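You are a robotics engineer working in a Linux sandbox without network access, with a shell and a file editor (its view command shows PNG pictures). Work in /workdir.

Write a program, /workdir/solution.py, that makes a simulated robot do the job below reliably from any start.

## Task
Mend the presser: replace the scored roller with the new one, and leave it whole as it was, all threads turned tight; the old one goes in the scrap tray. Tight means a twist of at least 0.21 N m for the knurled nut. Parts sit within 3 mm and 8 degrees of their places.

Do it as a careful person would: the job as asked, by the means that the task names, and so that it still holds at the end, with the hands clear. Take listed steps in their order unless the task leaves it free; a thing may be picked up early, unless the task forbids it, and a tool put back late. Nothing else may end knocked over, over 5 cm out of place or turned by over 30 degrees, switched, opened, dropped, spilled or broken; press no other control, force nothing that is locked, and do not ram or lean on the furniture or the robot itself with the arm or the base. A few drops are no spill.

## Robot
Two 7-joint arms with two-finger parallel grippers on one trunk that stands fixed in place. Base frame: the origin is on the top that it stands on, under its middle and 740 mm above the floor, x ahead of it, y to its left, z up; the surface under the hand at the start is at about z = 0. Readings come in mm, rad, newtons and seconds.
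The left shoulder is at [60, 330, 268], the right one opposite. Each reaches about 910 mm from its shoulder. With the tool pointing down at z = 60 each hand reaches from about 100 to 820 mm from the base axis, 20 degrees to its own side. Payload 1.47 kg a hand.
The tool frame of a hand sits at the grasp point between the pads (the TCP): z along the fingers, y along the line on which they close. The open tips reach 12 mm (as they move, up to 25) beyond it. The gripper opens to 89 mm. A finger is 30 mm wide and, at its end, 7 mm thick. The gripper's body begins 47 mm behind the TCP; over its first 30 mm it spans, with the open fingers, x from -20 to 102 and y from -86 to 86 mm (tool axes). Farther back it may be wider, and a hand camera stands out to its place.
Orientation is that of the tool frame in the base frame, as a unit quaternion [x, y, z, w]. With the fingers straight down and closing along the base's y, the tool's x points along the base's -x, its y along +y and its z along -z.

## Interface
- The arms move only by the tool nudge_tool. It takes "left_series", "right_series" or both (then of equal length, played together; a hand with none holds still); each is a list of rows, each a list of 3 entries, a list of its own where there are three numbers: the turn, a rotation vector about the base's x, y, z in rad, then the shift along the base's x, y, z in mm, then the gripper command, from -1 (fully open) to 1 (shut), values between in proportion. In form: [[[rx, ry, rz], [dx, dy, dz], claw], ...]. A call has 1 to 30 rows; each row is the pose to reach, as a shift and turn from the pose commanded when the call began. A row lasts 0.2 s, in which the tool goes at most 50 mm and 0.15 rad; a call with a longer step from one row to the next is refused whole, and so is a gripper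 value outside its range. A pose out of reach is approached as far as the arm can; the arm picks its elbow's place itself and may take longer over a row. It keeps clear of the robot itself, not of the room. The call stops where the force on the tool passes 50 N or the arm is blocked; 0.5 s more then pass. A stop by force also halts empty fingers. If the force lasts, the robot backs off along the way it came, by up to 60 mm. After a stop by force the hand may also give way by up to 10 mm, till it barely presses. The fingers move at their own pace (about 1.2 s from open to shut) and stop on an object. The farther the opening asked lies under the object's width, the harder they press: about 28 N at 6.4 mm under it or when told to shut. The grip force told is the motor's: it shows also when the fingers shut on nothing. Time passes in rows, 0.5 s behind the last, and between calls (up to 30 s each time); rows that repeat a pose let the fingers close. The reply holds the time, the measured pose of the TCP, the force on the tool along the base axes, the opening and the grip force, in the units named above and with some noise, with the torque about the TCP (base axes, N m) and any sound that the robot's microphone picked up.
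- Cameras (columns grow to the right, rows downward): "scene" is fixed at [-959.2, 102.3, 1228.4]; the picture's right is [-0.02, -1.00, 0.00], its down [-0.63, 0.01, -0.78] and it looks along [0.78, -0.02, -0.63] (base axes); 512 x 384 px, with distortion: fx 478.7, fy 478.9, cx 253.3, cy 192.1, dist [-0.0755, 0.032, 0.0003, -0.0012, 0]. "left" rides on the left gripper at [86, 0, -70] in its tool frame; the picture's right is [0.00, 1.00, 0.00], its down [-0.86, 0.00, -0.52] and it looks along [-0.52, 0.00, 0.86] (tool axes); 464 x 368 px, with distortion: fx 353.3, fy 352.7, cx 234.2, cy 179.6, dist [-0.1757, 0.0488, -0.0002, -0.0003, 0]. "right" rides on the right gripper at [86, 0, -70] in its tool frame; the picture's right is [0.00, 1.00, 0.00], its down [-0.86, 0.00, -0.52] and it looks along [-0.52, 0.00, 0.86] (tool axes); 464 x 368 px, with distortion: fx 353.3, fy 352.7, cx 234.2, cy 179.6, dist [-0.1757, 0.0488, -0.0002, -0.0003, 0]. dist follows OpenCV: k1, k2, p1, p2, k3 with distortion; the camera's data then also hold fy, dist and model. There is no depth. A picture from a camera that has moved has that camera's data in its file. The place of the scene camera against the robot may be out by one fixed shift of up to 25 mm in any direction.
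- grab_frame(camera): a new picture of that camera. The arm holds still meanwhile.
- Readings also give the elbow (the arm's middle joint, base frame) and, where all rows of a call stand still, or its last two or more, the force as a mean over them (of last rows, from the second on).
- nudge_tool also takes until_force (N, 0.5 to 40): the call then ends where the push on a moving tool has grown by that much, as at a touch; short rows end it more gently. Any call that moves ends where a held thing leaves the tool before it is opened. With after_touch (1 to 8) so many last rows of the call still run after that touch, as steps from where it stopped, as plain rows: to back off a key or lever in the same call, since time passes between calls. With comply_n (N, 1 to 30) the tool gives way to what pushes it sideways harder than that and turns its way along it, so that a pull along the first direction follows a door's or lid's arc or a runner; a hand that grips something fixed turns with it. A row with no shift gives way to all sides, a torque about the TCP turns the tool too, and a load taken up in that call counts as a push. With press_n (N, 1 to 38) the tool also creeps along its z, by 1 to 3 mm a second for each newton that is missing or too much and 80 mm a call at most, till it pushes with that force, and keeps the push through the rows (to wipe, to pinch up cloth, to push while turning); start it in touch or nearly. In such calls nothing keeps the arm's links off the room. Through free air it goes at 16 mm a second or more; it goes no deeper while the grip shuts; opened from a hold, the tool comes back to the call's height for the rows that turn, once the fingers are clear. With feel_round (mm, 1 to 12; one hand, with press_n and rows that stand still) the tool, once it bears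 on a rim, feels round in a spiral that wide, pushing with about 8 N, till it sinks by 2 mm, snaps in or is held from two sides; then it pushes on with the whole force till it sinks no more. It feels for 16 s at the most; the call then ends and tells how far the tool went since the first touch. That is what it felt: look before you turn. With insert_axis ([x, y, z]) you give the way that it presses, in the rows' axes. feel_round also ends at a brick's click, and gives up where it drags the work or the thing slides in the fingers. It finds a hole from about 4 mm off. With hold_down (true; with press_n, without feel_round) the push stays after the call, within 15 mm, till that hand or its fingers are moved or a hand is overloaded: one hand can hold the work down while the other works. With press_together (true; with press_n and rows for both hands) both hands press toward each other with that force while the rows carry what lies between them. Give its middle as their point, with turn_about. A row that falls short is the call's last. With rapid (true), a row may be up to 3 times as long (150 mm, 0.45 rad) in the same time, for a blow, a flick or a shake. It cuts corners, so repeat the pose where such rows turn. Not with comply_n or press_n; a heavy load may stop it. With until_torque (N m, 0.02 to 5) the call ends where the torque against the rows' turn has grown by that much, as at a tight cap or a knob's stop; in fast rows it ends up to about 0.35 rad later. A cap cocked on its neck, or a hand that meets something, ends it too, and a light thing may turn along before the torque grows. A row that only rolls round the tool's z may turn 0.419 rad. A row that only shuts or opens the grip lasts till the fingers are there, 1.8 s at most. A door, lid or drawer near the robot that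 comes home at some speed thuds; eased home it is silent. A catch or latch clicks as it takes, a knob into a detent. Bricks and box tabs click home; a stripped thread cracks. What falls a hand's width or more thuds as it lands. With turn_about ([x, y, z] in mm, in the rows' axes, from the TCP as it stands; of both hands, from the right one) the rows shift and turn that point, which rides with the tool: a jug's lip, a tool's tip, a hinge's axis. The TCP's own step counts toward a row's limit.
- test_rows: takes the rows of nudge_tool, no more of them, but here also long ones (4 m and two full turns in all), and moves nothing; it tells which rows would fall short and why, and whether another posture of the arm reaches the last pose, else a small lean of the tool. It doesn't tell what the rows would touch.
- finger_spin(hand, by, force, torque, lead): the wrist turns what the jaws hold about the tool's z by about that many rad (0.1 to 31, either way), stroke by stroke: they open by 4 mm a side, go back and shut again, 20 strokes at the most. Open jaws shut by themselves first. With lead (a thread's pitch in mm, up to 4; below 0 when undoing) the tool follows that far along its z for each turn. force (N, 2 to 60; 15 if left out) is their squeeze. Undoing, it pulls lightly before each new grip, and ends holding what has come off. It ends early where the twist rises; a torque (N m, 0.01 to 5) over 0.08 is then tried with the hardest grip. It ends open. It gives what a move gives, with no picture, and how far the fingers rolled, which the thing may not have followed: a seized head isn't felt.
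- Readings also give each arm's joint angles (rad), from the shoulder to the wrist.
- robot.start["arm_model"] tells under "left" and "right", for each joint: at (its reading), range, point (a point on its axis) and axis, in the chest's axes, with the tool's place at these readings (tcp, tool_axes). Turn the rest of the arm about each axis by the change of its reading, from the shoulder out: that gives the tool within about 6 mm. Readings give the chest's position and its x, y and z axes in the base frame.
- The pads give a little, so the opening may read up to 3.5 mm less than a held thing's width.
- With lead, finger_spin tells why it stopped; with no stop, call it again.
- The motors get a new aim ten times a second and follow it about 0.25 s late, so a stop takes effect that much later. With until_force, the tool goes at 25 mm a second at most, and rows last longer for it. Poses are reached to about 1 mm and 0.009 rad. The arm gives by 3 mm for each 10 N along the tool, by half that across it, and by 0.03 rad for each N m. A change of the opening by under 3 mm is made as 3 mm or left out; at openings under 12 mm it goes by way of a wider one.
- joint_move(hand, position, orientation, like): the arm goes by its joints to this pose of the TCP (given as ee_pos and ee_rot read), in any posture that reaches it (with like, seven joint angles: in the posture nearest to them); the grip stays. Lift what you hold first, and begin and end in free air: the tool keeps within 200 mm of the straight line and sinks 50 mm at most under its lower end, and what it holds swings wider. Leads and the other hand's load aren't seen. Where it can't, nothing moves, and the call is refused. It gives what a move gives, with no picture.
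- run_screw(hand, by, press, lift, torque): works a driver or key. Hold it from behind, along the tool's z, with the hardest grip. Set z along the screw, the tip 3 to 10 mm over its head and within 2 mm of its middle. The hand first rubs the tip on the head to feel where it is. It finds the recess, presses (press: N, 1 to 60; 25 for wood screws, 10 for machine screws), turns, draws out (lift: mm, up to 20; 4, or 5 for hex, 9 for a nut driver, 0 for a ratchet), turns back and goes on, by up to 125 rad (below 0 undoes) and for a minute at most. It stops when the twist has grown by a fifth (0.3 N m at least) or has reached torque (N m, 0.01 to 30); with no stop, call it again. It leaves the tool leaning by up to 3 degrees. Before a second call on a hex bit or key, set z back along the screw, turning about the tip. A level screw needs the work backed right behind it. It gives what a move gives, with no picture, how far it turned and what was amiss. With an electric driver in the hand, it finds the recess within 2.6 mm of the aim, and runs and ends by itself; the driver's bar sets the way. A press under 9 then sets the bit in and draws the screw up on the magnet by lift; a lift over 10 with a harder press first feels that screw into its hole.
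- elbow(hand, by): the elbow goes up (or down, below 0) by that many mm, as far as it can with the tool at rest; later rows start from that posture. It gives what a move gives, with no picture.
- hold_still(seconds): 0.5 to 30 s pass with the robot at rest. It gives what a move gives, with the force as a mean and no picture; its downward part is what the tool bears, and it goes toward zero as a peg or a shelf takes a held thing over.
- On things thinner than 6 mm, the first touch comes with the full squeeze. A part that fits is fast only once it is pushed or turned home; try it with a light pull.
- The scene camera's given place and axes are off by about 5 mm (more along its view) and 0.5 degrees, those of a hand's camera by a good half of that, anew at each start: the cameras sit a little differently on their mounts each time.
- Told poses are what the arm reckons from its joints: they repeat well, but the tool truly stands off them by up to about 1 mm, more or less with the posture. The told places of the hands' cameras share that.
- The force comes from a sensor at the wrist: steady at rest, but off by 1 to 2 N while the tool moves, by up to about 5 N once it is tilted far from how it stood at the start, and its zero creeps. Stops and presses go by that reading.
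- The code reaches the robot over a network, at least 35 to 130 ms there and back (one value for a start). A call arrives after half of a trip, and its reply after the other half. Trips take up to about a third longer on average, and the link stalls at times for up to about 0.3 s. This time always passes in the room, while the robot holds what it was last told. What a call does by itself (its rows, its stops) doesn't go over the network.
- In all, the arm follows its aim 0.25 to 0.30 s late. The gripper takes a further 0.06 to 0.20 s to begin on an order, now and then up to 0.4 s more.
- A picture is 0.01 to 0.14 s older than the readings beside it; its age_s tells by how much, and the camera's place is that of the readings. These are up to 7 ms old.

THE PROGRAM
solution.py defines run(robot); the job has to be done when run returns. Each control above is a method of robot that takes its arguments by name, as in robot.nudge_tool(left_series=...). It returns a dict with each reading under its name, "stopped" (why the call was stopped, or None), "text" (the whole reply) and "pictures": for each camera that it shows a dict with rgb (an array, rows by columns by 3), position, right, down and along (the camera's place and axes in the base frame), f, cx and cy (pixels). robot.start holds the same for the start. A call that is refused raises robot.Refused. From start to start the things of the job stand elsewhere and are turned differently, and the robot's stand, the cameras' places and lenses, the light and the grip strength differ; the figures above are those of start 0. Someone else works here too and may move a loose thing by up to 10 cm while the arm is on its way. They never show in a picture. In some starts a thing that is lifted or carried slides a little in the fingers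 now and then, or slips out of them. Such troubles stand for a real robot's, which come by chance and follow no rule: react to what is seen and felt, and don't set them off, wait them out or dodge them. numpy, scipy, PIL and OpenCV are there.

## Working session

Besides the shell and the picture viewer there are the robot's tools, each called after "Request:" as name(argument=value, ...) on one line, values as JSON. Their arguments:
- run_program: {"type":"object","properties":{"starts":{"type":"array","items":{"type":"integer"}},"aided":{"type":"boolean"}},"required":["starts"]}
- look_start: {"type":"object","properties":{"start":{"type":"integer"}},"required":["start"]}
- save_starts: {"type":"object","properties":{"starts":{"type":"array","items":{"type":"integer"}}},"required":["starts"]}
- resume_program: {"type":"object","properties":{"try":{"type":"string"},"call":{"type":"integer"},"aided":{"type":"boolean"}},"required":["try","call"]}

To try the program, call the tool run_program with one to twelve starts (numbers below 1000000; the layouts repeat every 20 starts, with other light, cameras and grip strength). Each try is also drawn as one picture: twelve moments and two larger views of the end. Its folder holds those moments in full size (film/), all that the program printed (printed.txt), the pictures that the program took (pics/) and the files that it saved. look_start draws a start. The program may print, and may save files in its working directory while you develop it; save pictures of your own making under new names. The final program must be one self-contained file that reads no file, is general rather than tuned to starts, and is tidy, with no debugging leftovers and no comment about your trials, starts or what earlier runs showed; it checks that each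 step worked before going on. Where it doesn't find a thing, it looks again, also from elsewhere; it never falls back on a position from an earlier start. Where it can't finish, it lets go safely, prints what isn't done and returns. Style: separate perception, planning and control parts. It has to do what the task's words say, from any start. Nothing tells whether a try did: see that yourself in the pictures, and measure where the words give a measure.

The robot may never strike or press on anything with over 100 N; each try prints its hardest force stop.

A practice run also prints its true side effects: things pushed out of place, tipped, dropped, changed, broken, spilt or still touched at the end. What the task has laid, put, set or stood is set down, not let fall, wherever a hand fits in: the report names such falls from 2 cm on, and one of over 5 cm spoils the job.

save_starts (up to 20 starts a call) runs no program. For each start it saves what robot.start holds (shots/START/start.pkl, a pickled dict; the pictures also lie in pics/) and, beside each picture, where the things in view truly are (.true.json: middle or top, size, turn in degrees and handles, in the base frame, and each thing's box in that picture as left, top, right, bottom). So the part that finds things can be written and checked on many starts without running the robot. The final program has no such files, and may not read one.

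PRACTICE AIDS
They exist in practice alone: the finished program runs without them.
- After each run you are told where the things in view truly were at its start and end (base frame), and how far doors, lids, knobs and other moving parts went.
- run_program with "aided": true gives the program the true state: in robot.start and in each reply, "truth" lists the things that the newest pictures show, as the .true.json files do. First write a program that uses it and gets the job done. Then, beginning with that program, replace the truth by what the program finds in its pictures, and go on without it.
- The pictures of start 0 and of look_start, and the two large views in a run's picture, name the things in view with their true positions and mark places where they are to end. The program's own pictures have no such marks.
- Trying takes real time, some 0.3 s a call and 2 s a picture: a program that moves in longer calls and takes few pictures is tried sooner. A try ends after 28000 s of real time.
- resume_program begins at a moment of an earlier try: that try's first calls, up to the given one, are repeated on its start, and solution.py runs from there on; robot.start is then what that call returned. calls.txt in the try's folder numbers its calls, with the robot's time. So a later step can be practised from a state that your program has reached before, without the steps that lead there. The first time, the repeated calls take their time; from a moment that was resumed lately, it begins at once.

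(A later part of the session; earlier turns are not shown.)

```bash
cd /workdir; cat > lg.sh <<'E'
# lg.sh RUN_START [from call]
grep -vE "twists|cal |   top |topmost|   dark|undone|snug|see .* \[-?[01].00 -?[01].00\]|torque grew" runs/$1/log.txt | awk -v n=${2:-0} '$1>=n' | sed -e 's/; the commanded pose is now the measured one//; s/nudge_tool //; s/retaining //; s/knurled //' | cut -c1-${3:-190}
E
for s in "47 270" "55 140" "63 200" "61 215"; do set -- $s; echo "=== $1"; sh lg.sh 019_start$1 $2; done
```

```text
=== 47
270 397s park new roller [107.73 -89.40] -1.57 76.06
273 403s     in hand roller [-1.40 0.40 2.40] tilt 0 w 57.70
276 411s down new roller True -0.30
280 415s stance new roller left 0.52 0.00 12.71 [107.73 -89.40 38.00]
285 422s     now roller [109.00 -90.00 35.00] tilt 0 was [108.00 -89.00 232.00]
285 422s see new roller 0.97 [2.00 -2.00]
303 454s roller True 66.50 [0.24 -0.23] [188.30 9.30 104.30]
310 461s     now roller [188.00 10.00 91.00] tilt 0 was [109.00 -90.00 35.00]
310 461s STEP refitting the washer
337 469s stance washer left 0.00 -0.30 31.97 [263.25 284.44 25.50]
342 478s see washer 0.92 [0.00 -2.00]
357 497s park washer [287.73 250.60] 1.57 68.05
360 501s     in hand washer [6.80 -0.10 22.50] tilt 1 w 43.70
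361 501s park washer [67.73 130.60] 0.79 73.64
364 506s     in hand washer [7.00 -0.70 22.80] tilt 1 w 43.70
365 506s park washer [227.73 230.60] 0.79 77.85
368 510s     in hand washer [7.10 0.20 22.50] tilt 1 w 43.70
369 510s park washer [107.73 90.60] 1.57 79.02
372 513s     in hand washer [6.90 -0.20 22.90] tilt 1 w 43.70
373 513s park washer [107.73 170.60] 0.00 87.38
376 517s     in hand washer [7.20 0.10 21.90] tilt 1 w 43.70
377 517s park washer [7.73 150.60] -0.79 87.48
380 521s     in hand washer [6.70 0.30 22.40] tilt 1 w 43.70
388 521s park washer [-32.27 110.60] -0.79 176.34
391 524s     in hand washer [7.20 0.60 22.40] tilt 1 w 43.70
391 524s TROUBLE no place was found for the washer
399 526s park washer [7.73 150.60] -0.79 87.48
402 529s     in hand washer [6.80 0.20 22.20] tilt 1 w 43.70
410 529s park washer [-32.27 110.60] -0.79 176.34
413 532s     in hand washer [7.20 -0.20 21.70] tilt 1 w 43.70
419 551s   > left None [left hand out of reach, approached as far as the arm can: row 3 (row 3: the arm would meet the robot's body; short by 7.0 mm and 0.052 rad)] [-6.80 82.80 235.20] 63.9
419 551s TROUBLE the left arm stopped: out of reach
422 557s   > left None [left hand out of reach, approached as far as the arm can: row 1 (row 1: the arm would meet the robot's body; short by 15.0 mm and 0.122 rad)] [-6.70 82.70 235.20] 63.
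422 557s TROUBLE the left arm stopped: out of reach
425 563s   > left None [left hand out of reach, approached as far as the arm can: row 1 (row 1: the arm would meet the robot's body; short by 15.0 mm and 0.122 rad)] [-6.70 82.70 235.20] 63.
425 563s TROUBLE the left arm stopped: out of reach
428 569s   > left None [left hand out of reach, approached as far as the arm can: row 1 (row 1: the arm would meet the robot's body; short by 17.0 mm and 0.0 rad)] [-7.10 82.10 243.40] 63.90
428 569s TROUBLE the left arm stopped: out of reach
=== 55
152 264s   ! width 30.70 -> 0.00 nut [330.00 151.30 223.20]
152 264s   > left stopped in row 5 (left hand): the held thing left the tool [] [330.00 151.30 223.20] 0.00 
152 264s TROUBLE the nut slipped from the hand
159 276s     now nut [330.00 151.00 153.00] tilt 0 was [330.00 151.00 144.00]
202 392s park nut [249.94 -8.30] 0.00 11.95
205 398s     in hand nut [-0.50 0.50 16.40] tilt 0 w 31.20
208 406s down nut True -2.58
214 414s     now nut [250.00 -8.00 9.00] tilt 0 was [249.00 -8.00 219.00]
214 414s STEP taking off the washer
225 427s park washer [289.94 -128.30] 0.00 19.63
228 432s     in hand washer [0.30 1.10 21.70] tilt 0 w 42.70
231 439s down washer True 3.10
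237 448s     now washer [289.00 -129.00 4.00] tilt 0 was [289.00 -129.00 213.00]
237 448s STEP putting the scored roller in the scrap tray
241 450s stance scored roller left 0.00 0.00 17.33 [421.00 290.00 70.00]
249 466s stance scored roller left 0.00 0.00 17.33 [421.00 290.00 70.00]
253 472s     in hand scored roller [0.50 0.90 15.10] tilt 1 w 52.80
257 481s down scored roller True 0.00
261 486s stance scored roller left 0.00 0.00 17.39 [418.00 287.00 70.00]
265 489s     now scored roller [419.00 286.00 39.00] tilt 0 was [446.00 285.00 320.00]
265 489s STEP fitting the new roller
272 498s stance new roller right -0.79 0.00 20.79 [120.00 23.30 38.00]
277 506s see new roller 1.01 [-3.00 -4.00]
291 529s   ! width 57.10 -> 18.70 new roller [328.30 150.90 235.30]
291 529s   > right stopped in row 9 (right hand): the held thing left the tool [heard: thud] [328.30 150.90 235.30] 18.70 
291 529s TROUBLE the new roller slipped from the hand
297 537s     now roller [4.00 244.00 25.00] tilt 101 was [116.00 19.00 35.00]
301 542s search new roller [297.21 -94.17] 0.36
306 551s search new roller [599.48 164.36] 0.21
309 556s search new roller [288.07 -100.39] 0.30
314 567s search new roller [296.22 -106.47] 0.30
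317 571s search new roller [278.80 -123.35] 0.37
320 575s search new roller [297.84 -134.31] 0.28
323 580s search new roller [318.80 -112.79] 0.23
328 590s search new roller [314.66 173.90] 0.01
331 596s search new roller [93.80 420.20] 0.02
331 596s TROUBLE the new roller was not found
340 612s search new roller [297.39 -99.93] 0.26
343 617s search new roller [599.16 164.15] 0.22
346 621s search new roller [287.18 -100.41] 0.32
351 633s search new roller [296.62 -106.17] 0.44
354 638s search new roller [278.90 -123.05] 0.37
357 642s search new roller [298.64 -138.41] 0.28
360 647s search new roller [319.10 -112.19] 0.21
365 658s search new roller [314.86 173.59] 0.01
368 664s search new roller [78.12 421.40] 0.02
368 664s TROUBLE the new roller was not found
377 680s search new roller [296.20 -99.22] 0.27
380 684s search new roller [562.37 134.87] 0.30
383 688s search new roller [286.48 -100.10] 0.31
388 699s search new roller [297.42 -106.07] 0.37
391 703s search new roller [281.80 -121.55] 0.41
394 707s search new roller [301.34 -136.21] 0.32
397 712s search new roller [318.60 -113.69] 0.16
402 724s search new roller [315.15 173.59] 0.01
405 731s search new roller [94.10 419.89] 0.02
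405 731s TROUBLE the new roller was not found
=== 63
200 328s stance scored roller right 0.00 0.00 21.05 [250.00 221.00 70.00]
208 345s stance scored roller right 0.00 0.00 21.05 [250.00 221.00 70.00]
212 350s     in hand scored roller [-0.00 -0.40 16.20] tilt 0 w 53.60
216 358s down scored roller True 0.10
220 362s stance scored roller right 0.00 0.00 20.98 [247.00 218.00 70.00]
224 366s     now scored roller [247.00 219.00 39.00] tilt 0 was [258.00 245.00 319.00]
224 366s STEP fitting the new roller
234 376s stance new roller left 0.52 0.00 21.14 [41.40 -96.20 38.00]
239 386s see new roller 0.93 [-2.00 -6.00]
241 389s   > left None [left hand out of reach, approached as far as the arm can: row 8 (row 8: the arm would meet the other arm; short by 7.0 mm and 0.0 rad)] [38.80 -100.70 200.90] 80.10 
241 389s TROUBLE the left arm stopped: out of reach
252 398s stance new roller left 0.79 0.00 21.39 [39.07 -100.80 38.00]
270 423s   ! width 58.00 -> 28.10 new roller [39.90 -100.20 168.90]
270 423s   > left stopped in row 5 (left hand): the held thing left the tool [] [39.90 -100.20 168.90] 28.10 
270 423s TROUBLE the new roller slipped from the hand
277 434s     now roller [10.00 -77.00 35.00] tilt 0 was [39.00 -100.00 35.00]
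281 439s search new roller [9.37 -78.00] 0.96
292 446s TROUBLE no hand gets to where the new roller is needed
309 464s TROUBLE no hand gets to where the new roller is needed
=== 61
216 373s     in hand scored roller [-0.30 -0.20 21.30] tilt 1 w 51.30
220 381s down scored roller True 5.40
224 386s stance scored roller left 0.00 0.00 19.15 [307.00 215.00 70.00]
228 389s     now scored roller [307.00 215.00 39.00] tilt 0 was [332.00 208.00 314.00]
228 389s STEP fitting the new roller
258 393s stance new roller left -1.57 0.35 42.26 [114.60 -167.20 38.00]
263 403s see new roller 1.05 [1.00 -2.00]
277 424s park new roller [108.01 -90.33] -1.57 75.04
279 427s   ! width 57.20 -> 0.00 new roller [107.90 -90.90 235.10]
279 427s   > hold_still left None [heard: thud] [107.90 -90.90 235.10] 0.00 
279 427s TROUBLE the new roller slipped from the hand
285 439s     now roller [75.00 165.00 35.00] tilt 0 was [116.00 -169.00 35.00]
289 444s search new roller [197.91 -86.08] 0.33
292 452s search new roller [529.69 142.38] 0.36
295 456s search new roller [532.70 161.84] 0.27
300 468s search new roller [77.67 164.59] 1.05
353 479s stance new roller left 0.52 -0.30 59.63 [77.67 164.59 38.00]
358 489s see new roller 0.98 [-2.00 1.00]
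372 508s park new roller [128.01 -90.33] -1.57 69.84
375 513s     in hand roller [0.60 0.00 2.70] tilt 0 w 58.10
376 513s park new roller [128.01 149.67] 0.79 72.85
379 519s     in hand roller [0.10 0.00 2.40] tilt 0 w 58.10
380 519s park new roller [68.01 129.67] 0.79 73.67
383 522s     in hand roller [0.90 -0.20 2.70] tilt 0 w 58.10
384 522s park new roller [108.01 89.67] 1.57 76.39
385 524s   ! width 58.10 -> 20.00 new roller [108.00 90.20 234.90]
385 524s   > left stopped in row 8 (left hand): the held thing left the tool [heard: thud] [108.00 90.20 234.90] 20.00 
385 524s TROUBLE the new roller slipped from the hand
391 535s     now roller [94.00 -119.00 26.00] tilt 101 was [68.00 130.00 232.00]
395 539s search new roller [248.86 -6.12] 0.16
398 545s search new roller [529.29 142.29] 0.37
401 550s search new roller [118.61 -61.56] 0.30
406 561s search new roller [528.08 169.49] 0.24
409 566s search new roller [387.69 -229.22] 0.14
412 570s search new roller [402.23 -243.64] 0.51
415 574s search new roller [516.89 127.81] 0.08
420 584s search new roller [557.26 173.24] 0.33
423 590s search new roller [126.72 404.04] 0.02
423 590s TROUBLE the new roller was not found
425 596s high way [199.91 559.91 420.01] [187.88 9.93]
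433 609s search new roller [248.25 -5.81] 0.17
436 615s search new roller [529.69 142.29] 0.36
439 620s search new roller [118.01 -62.26] 0.35
444 631s search new roller [529.18 166.10] 0.23
447 635s search new roller [387.60 -229.02] 0.12
450 639s search new roller [401.84 -243.74] 0.49
453 644s search new roller [517.40 128.31] 0.07
458 654s search new roller [556.95 173.34] 0.29
461 660s search new roller [131.23 397.25] 0.02
461 660s TROUBLE the new roller was not found
```

```bash
cd /workdir && for s in 49 50 54 59; do echo "=== $s"; sh lg.sh 019_start$s | grep -B1 -A4 "left the tool" | grep -v STEP | cut -c1-150; done; grep -h "! width" runs/019_start*/log.txt | cut -c1-100; grep -c "high way" runs/019_start*/log.txt | tr '\n' ' '
```

```text
=== 49
172 299s   ! width 43.60 -> 27.70 washer [259.70 80.50 235.70]
172 299s   > left stopped in row 3 (left hand): the held thing left the tool [] [259.70 80.50 235.70] 27.70 
172 299s TROUBLE the washer slipped from the hand
186 318s park washer [179.51 -39.55] -0.79 15.91
189 323s     in hand washer [-0.20 0.20 21.80] tilt 0 w 43.60
192 330s down washer True 0.40
--
320 508s   ! width 29.20 -> 0.00 nut [360.60 380.10 63.50]
320 508s   > left stopped in row 1 (left hand): the held thing left the tool [] [360.60 380.10 63.50] 0.00 
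320 508s TROUBLE the nut slipped from the hand
327 520s     now nut [405.00 365.00 9.00] tilt 180 was [359.00 381.00 9.00]
331 526s search nut [406.60 366.94] 1.06
332 526s stance nut left -0.52 0.00 2.20 [406.60 366.94 28.00]
=== 50
152 271s   ! width 31.60 -> 0.00 nut [187.90 10.10 224.80]
152 271s   > right stopped in row 6 (right hand): the held thing left the tool [] [187.90 10.10 224.80] 0.00 
152 271s TROUBLE the nut slipped from the hand
159 283s     now nut [188.00 10.00 153.00] tilt 0 was [188.00 10.00 144.00]
207 412s park nut [427.85 -210.15] 0.00 39.87
207 412s high way [187.84 9.85 235.00] [427.85 -210.15]
--
256 482s stance scored roller left 0.00 0.00 19.56 [268.00 137.00 70.00]
262 497s   > left stopped in row 8 (left hand): the held thing left the tool [] [188.00 10.10 135.80] 44.50 
262 497s TROUBLE the scored roller slipped from the hand
270 507s stance scored roller left 0.00 0.00 19.56 [268.00 137.00 70.00]
278 524s stance scored roller left 0.00 0.00 19.56 [268.00 137.00 70.00]
282 529s     in hand scored roller [0.60 0.30 15.30] tilt 0 w 53.60
--
298 548s stance new roller left 0.52 0.00 15.69 [109.70 -87.80 38.00]
315 572s   > left stopped in row 3 (left hand): the held thing left the tool [] [111.00 -87.60 68.60] 46.40 
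315 572s TROUBLE the new roller slipped from the hand
322 584s     now roller [108.00 -85.00 35.00] tilt 0 was [109.00 -88.00 35.00]
326 588s search new roller [108.17 -84.70] 1.04
327 588s stance new roller left 0.52 0.00 17.07 [108.17 -84.70 38.00]
=== 54
176 304s   ! width 41.60 -> 18.80 washer [188.00 10.00 187.40]
176 304s   > right stopped in row 1 (right hand): the held thing left the tool [] [188.00 10.00 187.40] 18.80 
176 304s TROUBLE the washer slipped from the hand
194 325s park washer [247.92 249.55] 0.00 32.44
197 329s     in hand washer [0.70 0.20 21.60] tilt 0 w 44.10
200 337s down washer True 0.20
=== 59
161 279s   ! width 31.90 -> 0.00 nut [316.20 -39.70 234.40]
161 279s   > left stopped in row 16 (left hand): the held thing left the tool [heard: thud] [316.20 -39.70 234.40] 0.00 
161 279s TROUBLE the nut slipped from the hand
171 294s search nut [302.72 -80.30] 1.06
182 309s park washer [416.10 -39.44] 0.00 25.76
--
299 478s   ! width 44.00 -> 6.70 washer [472.30 -22.20 167.20]
299 478s   > right stopped in row 6 (right hand): the held thing left the tool [heard: thud] [472.30 -22.20 167.20] 6.70 
299 478s TROUBLE the washer slipped from the hand
310 496s search washer [473.29 -22.72] 1.08
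311 496s stance washer right 0.00 0.00 2.70 [473.29 -22.72 25.50]
335 532s hold 0.74 1.48 0.53 [0.10 0.24 18.00] 26.00
181 300s   ! width 43.70 -> 17.10 retaining washer [247.70 250.60 235.00]
172 299s   ! width 43.60 -> 27.70 retaining washer [259.70 80.50 235.70]
320 508s   ! width 29.20 -> 0.00 knurled nut [360.60 380.10 63.50]
152 271s   ! width 31.60 -> 0.00 knurled nut [187.90 10.10 224.80]
176 304s   ! width 41.60 -> 18.80 retaining washer [188.00 10.00 187.40]
152 264s   ! width 30.70 -> 0.00 knurled nut [330.00 151.30 223.20]
291 529s   ! width 57.10 -> 18.70 new roller [328.30 150.90 235.30]
161 279s   ! width 31.90 -> 0.00 knurled nut [316.20 -39.70 234.40]
299 478s   ! width 44.00 -> 6.70 retaining washer [472.30 -22.20 167.20]
213 369s   ! width 53.20 -> 51.30 scored roller [187.50 9.90 335.10]
279 427s   ! width 57.20 -> 0.00 new roller [107.90 -90.90 235.10]
385 524s   ! width 58.10 -> 20.00 new roller [108.00 90.20 234.90]
270 423s   ! width 58.00 -> 28.10 new roller [39.90 -100.20 168.90]
runs/019_start47/log.txt:0 runs/019_start49/log.txt:0 runs/019_start50/log.txt:4 runs/019_start52/log.txt:0 runs/019_start54/log.txt:1 runs/019_start55/log.txt:0 runs/019_start56/log.txt:1 runs/019_start57/log.txt:0 runs/019_start58/log.txt:0 runs/019_start59/log.txt:1 runs/019_start61/log.txt:3 runs/019_start63/log.txt:2 
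```

```bash
cd /workdir && ls && wc -l src/*.py && cat src/a_head.py src/b_see.py
```

```text
build.sh
cam.py
dev.py
kin.py
lg.sh
lib0.py
lib1.py
mont.py
pics
runs
sh.py
shots
solution.py
src
src_016
start0
t1.py
t2.py
t3.py
t4.py
   86 src/a_head.py
  265 src/b_see.py
  148 src/c_plan.py
  225 src/d_arm.py
  506 src/e_job.py
   46 src/z_dev.py
 1276 total
"""Mend the presser: take off nut, washer and scored roller, fit the new roller and rebuild.

Lengths are in mm and angles in rad, in the base frame unless stated otherwise. A hand's
"heading" is the way its camera side faces; its "twist" is that heading measured from the
line that runs from the arm's foot to the hand.
"""
from dataclasses import dataclass
from itertools import chain, groupby, product

import cv2
import numpy as np
from scipy.optimize import least_squares
from scipy.spatial.transform import Rotation


# ======================================================================================
# The things of the job
# ======================================================================================

@dataclass(frozen=True)
class Part:
    """A round part with a bore, as it stands upright."""
    name: str
    height: float
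    radius: float       # at its widest
    face: float         # radius of the top face
    bore: float         # radius of the hole
    seat: float         # height of its underside on the presser
    grip: float         # height of the TCP over its underside when it is held
    opening: float      # of the jaws, to pass round it


NUT = Part("knurled nut", 18, 16, 15.3, 5.75, 135, 28, 54)
WASHER = Part("retaining washer", 8, 22, 21.2, 5.9, 127, 25.5, 66)
NEW_ROLLER = Part("new roller", 70, 29, 17.4, 9.2, 56, 38, 80)
OLD_ROLLER = Part("scored roller", 70, 29, 17.4, 9.2, 56, 51, 80)

STUD_TOP, STUD_END = 151.0, 4.1     # height and radius of the flat end of the threaded stud
THREAD_PITCH, THREAD_LENGTH = 1.5, 9.0
TORQUE_AIM, TORQUE_LEAST = 0.36, 0.27   # N m; both leave a margin over what counts as tight
BEAM_TOP, BEAM_HALF_WIDTH, BEAM_BACK, BEAM_FRONT = 50.0, 25.0, -30.0, 230.0
TRAY_HALF, TRAY_RIM, TRAY_FLOOR = np.array([75.0, 65.0]), 40.0, 4.0

MIDDLE = (280.0, 60.0)              # of the ground that the arms work on
FULL_OPENING = 88.8
PALM, WRIST = 47.0, 247.0           # from the TCP back to the gripper's body and to the wrist
TRAVEL_HEIGHT = 235.0               # of the TCP; a held part then clears the presser
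HIGH = 335.0                        # the same for ways over things of unknown height
SURVEY_HEIGHT = 420.0
REST_HEIGHT = 450.0
CAMERA_DOWN_LEAN = 0.54             # with this lean of the tool its camera looks straight down


class Trouble(Exception):
    """A step did not go as planned."""


class Lost(Trouble):
    """The held part is no longer between the jaws."""

    def __init__(self, part, place):
        super().__init__(f"the {part.name} slipped from the hand")
        self.part, self.place = part, place


def wrap(angle):
    return (angle + np.pi) % (2 * np.pi) - np.pi


def unit(angle):
    return np.stack([np.cos(angle), np.sin(angle)], -1)


def distance(a, b):
    return float(np.linalg.norm(np.subtract(a[:2], b[:2])))


def at(spot, z):
    return np.array([spot[0], spot[1], z], float)


def tool_axes(heading, lean=0.0):
    """Axes (as columns) of a tool that points down, leant about its closing line."""
    c, s = unit(heading)
    level = np.array([[c, s, 0], [s, -c, 0], [0, 0, -1.0]])
    return level @ Rotation.from_rotvec([0, lean, 0]).as_matrix()


# ======================================================================================
# Perception
# ======================================================================================

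def usual_tint(tints):
    """The commonest warm, pale tint, which is the table's."""
    near = (np.abs(tints[:, 0]) < 0.25) & (np.abs(tints[:, 1] + 0.28) < 0.22)
    for _ in range(3):
        usual = np.median(tints[near], axis=0) if near.any() else np.zeros(2)
        near = np.linalg.norm(tints - usual, axis=-1) < 0.05
    return usual


class View:
    """One picture of a hand camera, with its geometry and its colours against the table's."""

    def __init__(self, picture, mount, table_tint=None):
        self.picture = picture
        self.remount(mount)
        self.lens = np.array([[picture["f"], 0, picture["cx"]], [0, picture["fy"], picture["cy"]], [0, 0, 1.0]])
        self.dist = np.array(picture["dist"], float)
        rgb = np.asarray(picture["rgb"], np.float32)
        self.sharp = np.sqrt(cv2.GaussianBlur(rgb, (0, 0), 0.7) + 6)
        self.light = np.log(cv2.GaussianBlur(rgb.mean(-1), (0, 0), 0.7) + 6)
        red, green, blue = np.log(cv2.GaussianBlur(rgb, (0, 0), 1.3) + 6).transpose(2, 0, 1)
        tint = np.dstack([red - green, blue - (red + green) / 2])
        self.table_tint = usual_tint(tint[self.light > 4]) if table_tint is None else table_tint
        self.redness, self.blueness = cv2.split((tint - self.table_tint).astype(np.float32))
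        table = (np.hypot(self.redness, self.blueness) < 0.05) & (self.light > 3.7)
        self.bare = cv2.medianBlur(table.astype(np.uint8), 5).astype(np.float32)
        self.shade = np.median(self.light[table] if table.any() else self.light) - self.light

    def remount(self, mount):
        told = np.array([self.picture[name] for name in ("right", "down", "along")], float)
        self.position = np.array(self.picture["position"], float) + mount[:3] @ told
        self.axes = Rotation.from_rotvec(mount[3:]).as_matrix() @ told

    def project(self, points):
        local = (points - self.position) @ self.axes.T
        flat = np.clip(local[..., :2] / np.maximum(local[..., 2:], 1), -1.3, 1.3)
        x, y, (k1, k2, p1, p2, k3) = flat[..., 0], flat[..., 1], self.dist
        r = x * x + y * y
        gain = 1 + r * (k1 + r * (k2 + r * k3))
        bent = np.stack([x * gain + 2 * p1 * x * y + p2 * (r + 2 * x * x),
                         y * gain + 2 * p2 * x * y + p1 * (r + 2 * y * y)], -1)
        return bent * self.lens[[0, 1], [0, 1]] + self.lens[:2, 2]

    def hit(self, pixels, z):
        """Where the rays through the pixels meet the level z."""
        flat = cv2.undistortPoints(np.array(pixels, float).reshape(-1, 1, 2), self.lens, self.dist)
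        rays = np.insert(flat.reshape(-1, 2), 2, 1, axis=1) @ self.axes
        return (self.position + rays * (z - self.position[2]) / rays[:, 2:])[:, :2]

    def sample(self, layer, points, outside=0.0):
        """A layer of the picture at a two-dimensional array of points in space."""
        pixels = self.project(points).astype(np.float32)
        return cv2.remap(layer, pixels[..., 0], pixels[..., 1], cv2.INTER_LINEAR, borderValue=[outside] * 3)

    def covers(self, points):
        return self.sample(np.ones_like(self.light), points) > 0.99

    def bare_behind(self, points):
        return self.sample(self.bare, points) > 0.5


def level_grid(centre, z, reach, step):
    """Points of a square at height z; columns run along x and rows along y."""
    steps = np.arange(-int(reach / step), int(reach / step) + 1) * step
    x, y = np.meshgrid(centre[0] + steps, centre[1] + steps)
    return np.dstack([x, y, np.full_like(x, z)])


def correlate(image, kernel):
    return cv2.filter2D(image.astype(np.float32), -1, kernel.astype(np.float32), borderType=cv2.BORDER_CONSTANT)


def ring_mean(image, inner, outer, step):
    """For each point of a level grid, the mean of image over a ring round it."""
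    radii = np.linalg.norm(level_grid((0, 0), 0, outer, step), axis=-1)
    ring = (radii >= inner) & (radii <= outer)
    return correlate(image, ring / ring.sum())


def box_mean(image, yaw, along, across, step):
    """For each point of a level grid, the mean of image over a turned rectangle beside it."""
    grid = level_grid((0, 0), 0, np.hypot(np.abs(along).max(), np.abs(across).max()), step)[..., :2]
    a, b = grid @ unit(yaw), grid @ unit(yaw + np.pi / 2)
    box = (a >= along[0]) & (a <= along[1]) & (b >= across[0]) & (b <= across[1])
    return correlate(image, box / box.sum())


def ramp(value, low, high):
    return np.clip((value - low) / (high - low), 0, 1)


def peak(score):
    return np.unravel_index(score.argmax(), score.shape)


def agreed(views, layer_of, grid):
    """Mean of a layer over the views that cover each point; heights other than the grid's blur."""
    total = sum(view.sample(layer_of(view).astype(np.float32), grid) for view in views)
    return total / np.maximum(sum(view.covers(grid).astype(float) for view in views), 1)


def find_presser(views, centre=MIDDLE, step=5.0):
    """The axle's place and the beam's direction: a blue bar with a dark roller and a nut on its end."""
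    def layer(z, layer_of):
        return agreed(views, layer_of, level_grid(centre, z, 450, step))

    blue = layer(BEAM_TOP, lambda view: view.blueness > 0.6)
    bare = layer(BEAM_TOP, lambda view: view.bare)
    nut = ring_mean(layer(NUT.seat + NUT.height, lambda view: (view.blueness < -0.15) | (view.light > 5.3)), 0, 14, step)
    roller = ring_mean(layer(85, lambda view: (1 - view.bare) * (view.blueness < 0.6)), 0, 22, step)
    best = (0.0, None, None)
    for yaw in np.radians(np.arange(0, 360, 5)):
        bar = box_mean(blue, yaw, (30, BEAM_FRONT), (-20, 20), step)
        flanks = sum(box_mean(bare, yaw, (-20, BEAM_FRONT), side, step) for side in ((-70, -35), (35, 70))) / 2
        score = bar * flanks * nut * roller
        if score.max() > best[0]:
            best = (score.max(), level_grid(centre, 0, 450, step)[peak(score)][:2], yaw)
    return best[1:] if best[0] > 0.04 else None


def find_tray(views, centre=(280, 200), reach=500, step=3.0):
    """The tray's middle and turn: a red rectangle of its size with no table showing in it."""
    grid = level_grid(centre, 0.75 * TRAY_RIM, reach, step)
    red = agreed(views, lambda view: (view.redness > 0.3) & (view.blueness > -0.6), grid)
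    bare = agreed(views, lambda view: view.bare, grid)
    best = (0.0, None, None)
    for yaw in np.radians(np.arange(0, 180, 5)):
        score = box_mean(red - bare, yaw, TRAY_HALF[0] * np.array([-1, 1]), TRAY_HALF[1] * np.array([-1, 1]), step)
        if score.max() > best[0]:
            best = (score.max(), grid[peak(score)][:2], yaw)
    return best[1:] if best[0] > 0.35 else None


def is_bare(view, spot, radius=32):
    return view.bare_behind(level_grid(spot, 0, radius, 4.0)).mean() > 0.93


def roundness(image, radius, step):
    """For each point of a level grid, how much of a circle of that radius round it is an edge."""
    gx, gy = (cv2.Sobel(image, cv2.CV_32F, 1 - k, k) / (8 * step) for k in (0, 1))
    weight = 1 / ((gx * gx + gy * gy).sum(-1) + 0.25 ** 2)
    grid = level_grid((0, 0), 0, radius + 2 * step, step)
    band = np.maximum(0, 1 - np.abs(np.linalg.norm(grid, axis=-1) - radius) / (1.2 * step))
    double = 2 * np.arctan2(grid[..., 1], grid[..., 0])
    return (correlate((gx * gx - gy * gy).sum(-1) * weight, band * np.cos(double))
            + correlate(2 * (gx * gy).sum(-1) * weight, band * np.sin(double))) / band.sum()


def find_face(view, part, z, near, reach, allowed=None):
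    """The likeliest allowed place of a part's top face at height z within reach of near, with its score."""
    step = 1.0 if reach > 20 else 0.5
    grid = level_grid(near, z, reach + part.face + 4, step)
    image = view.sample(view.sharp, grid)

    def face_mean(layer):
        return ring_mean(view.sample(layer, grid), part.bore + 2, part.face - 2, step)

    shape = (np.maximum(roundness(image, part.bore, step), 0) + 0.1) * (np.maximum(roundness(image, part.face, step), 0) + 0.1)
    blueness, light, shade = face_mean(view.blueness), face_mean(view.light), face_mean(view.shade)
    depth = light - ring_mean(view.sample(view.light, grid), 0, part.bore - 1.5, step)
    glare = ramp(light, 5.2, 5.4)
    if part is NUT:
        colour = np.maximum(ramp(-blueness, 0.1, 0.3) * ramp(-face_mean(view.redness), -0.6, -0.4), glare)
    elif part is WASHER:
        colour = ramp(blueness, 0.05, 0.12) * ramp(-blueness, -0.6, -0.45) * ramp(light, 3.4, 3.8)
    elif part is NEW_ROLLER:
        colour = ramp(blueness, -0.03, 0.02) * ramp(-blueness, -0.4, -0.3) * ramp(depth, 0.15, 0.5) * ramp(-shade, -0.35, -0.15)
    else:
        colour = ramp(shade, 0.2, 0.4) * ramp(blueness, 0.0, 0.05)
    score = np.sqrt(shape) * colour * (np.linalg.norm(grid[..., :2] - near[:2], axis=-1) <= reach)
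    score *= ring_mean(view.covers(grid), 0, part.bore + 3, step) > 0.99
    if allowed:
        score *= allowed(grid)
    return grid[peak(score)][:2], float(score.max())


def fit_rims(view, centre, z, rims, windows=(2.2, 1.4, 1.2)):
    """Fits concentric edges on the level z; gives their middle, their radii and the share that fitted.

    A rim is (radius, sign): the sign is 1 where it is darker inside, -1 where lighter, else 0.
    """
    rays = unit(np.arange(120) * 2 * np.pi / 120)
    terms = np.vstack([np.c_[rays, np.tile(which, (len(rays), 1))] for which in np.eye(len(rims))])
    circles = np.r_[centre[:2], [radius for radius, _ in rims]]
    signs = terms[:, 2:] @ [sign for _, sign in rims]
    for window in windows:
        offsets = np.arange(-window, window + 0.01, 0.1)
        radii = (terms[:, 2:] @ circles[2:])[:, None] + offsets
        points = np.insert(circles[:2] + terms[:, None, :2] * radii[..., None], 2, z, axis=-1)
        change = np.gradient(cv2.blur(view.sample(view.sharp, points), (5, 3)), axis=1) * 10
        slope = np.linalg.norm(change, axis=-1) * (change.sum(-1) * signs[:, None] >= 0)
        crest = np.maximum(slope - 0.5 * slope.max(1, keepdims=True), 0) + 1e-9
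        shifts = crest @ offsets / crest.sum(1)
        weights = (ramp(slope.max(1), 0.2, 1.0) * view.covers(points).all(1)
                   * (np.abs(offsets[slope.argmax(1)]) < window - 0.15))
        update = np.zeros_like(circles)
        for tolerance in (1.5, 0.8, 0.5, 0.4, 0.4):
            trust = weights / (1 + ((shifts - terms @ update) / tolerance) ** 2) ** 2
            update = np.linalg.solve(terms.T * trust @ terms + 0.2 * np.eye(len(circles)), terms.T * trust @ shifts)
        circles += update
    return circles[:2], circles[2:], float(trust.mean())


def fit_face(view, part, z, centre):
    """The middle of a top face taken to lie at z, the height that its size speaks for, and the share that fitted."""
    centre, (bore, face), share = fit_rims(view, centre, z, [(part.bore, 1), (part.face, 0)])
    middle, _, bore_share = fit_rims(view, centre, z, [(bore, 1)], (1.0, 1.0))
    if bore_share > 0.7 and distance(middle, centre) < 0.8 and part.radius < 25:
        centre = middle
    return centre, view.position[2] - (view.position[2] - z) * part.face / face, share


def find_stud(view, near, reach):
    """The middle of the stud's end as it shows inside the seated nut, or None."""
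    centre, score = find_face(view, NUT, NUT.seat + NUT.height, near, reach)
    if score < 0.6:
        return None
    centre = fit_rims(view, centre, NUT.seat + NUT.height, [(NUT.bore, 1), (NUT.face, 0)])[0]
    middle, _, share = fit_rims(view, centre, STUD_TOP, [(STUD_END, -1)], (1.2, 0.9, 0.9))
    return middle if share > 0.4 else centre


def topmost_part(view, axle, beam_angle):
    """The uppermost part on the axle, or None where the axle is bare."""
    for part, lift in ((NUT, 0), (NUT, THREAD_LENGTH / 2), (NUT, THREAD_LENGTH), (WASHER, 0)):
        if find_face(view, part, part.seat + part.height + lift, axle, 3)[1] > 0.5:
            return part
    beam = level_grid(axle, BEAM_TOP, 60, 2.0)
    along, across = ((beam[..., :2] - axle) @ unit(beam_angle + turn) for turn in (0, np.pi / 2))
    passing = beam + (view.position - beam) * 20 / (view.position[2] - BEAM_TOP)
    behind_roller = ((along > BEAM_BACK + 2) & (np.abs(across) < BEAM_HALF_WIDTH - 2) & (np.hypot(along, across) > 23)
                     & (np.linalg.norm(passing[..., :2] - axle, axis=-1) < NEW_ROLLER.radius - 3))
    note("   top", behind_roller.sum(), (view.sample(view.blueness, beam)[behind_roller] > 0.6).mean(), np.median(view.sample(view.shade, beam)[behind_roller]))
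    if (view.sample(view.blueness, beam)[behind_roller] > 0.6).mean() > 0.25:
        return None
    return OLD_ROLLER if np.median(view.sample(view.shade, beam)[behind_roller]) > 0.6 else NEW_ROLLER


def tray_holds_roller(view, tray):
    """Whether something dark and of a roller's size shows inside the tray."""
    centre, yaw = tray
    grid = level_grid(centre, 0.75 * TRAY_RIM, 100, 2.0)
    inside = (np.abs((grid[..., :2] - centre) @ unit(np.array([yaw, yaw + np.pi / 2])).T) < TRAY_HALF - 5).all(-1)
    dark = (view.sample(view.redness, grid) < 0.12) & (view.sample(view.shade, grid) > 0.6)
    note("   dark", (dark & inside).sum() * 4)
    return (dark & inside).sum() * 2.0 ** 2 > 1600


def calibrate(views, pixels, axle):
    """The axle's place and the camera's true mounting, from views of the nut from all round."""
    def errors(unknown):
        misses = []
        for view, pixel in zip(views, pixels):
            view.remount(unknown[2:])
            misses.append(view.project(at(unknown, STUD_TOP)) - pixel)
        return np.r_[np.hstack(misses) / 0.4, unknown[2:] / np.repeat([3.0, 0.005], 3)]

    fit = least_squares(errors, np.r_[axle, np.zeros(6)], loss="soft_l1", x_scale=np.repeat([1, 1, 0.003], [2, 3, 3]))
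    return fit.x[:2], fit.x[2:], 0.4 * np.abs(errors(fit.x)[:-6]).max()
```

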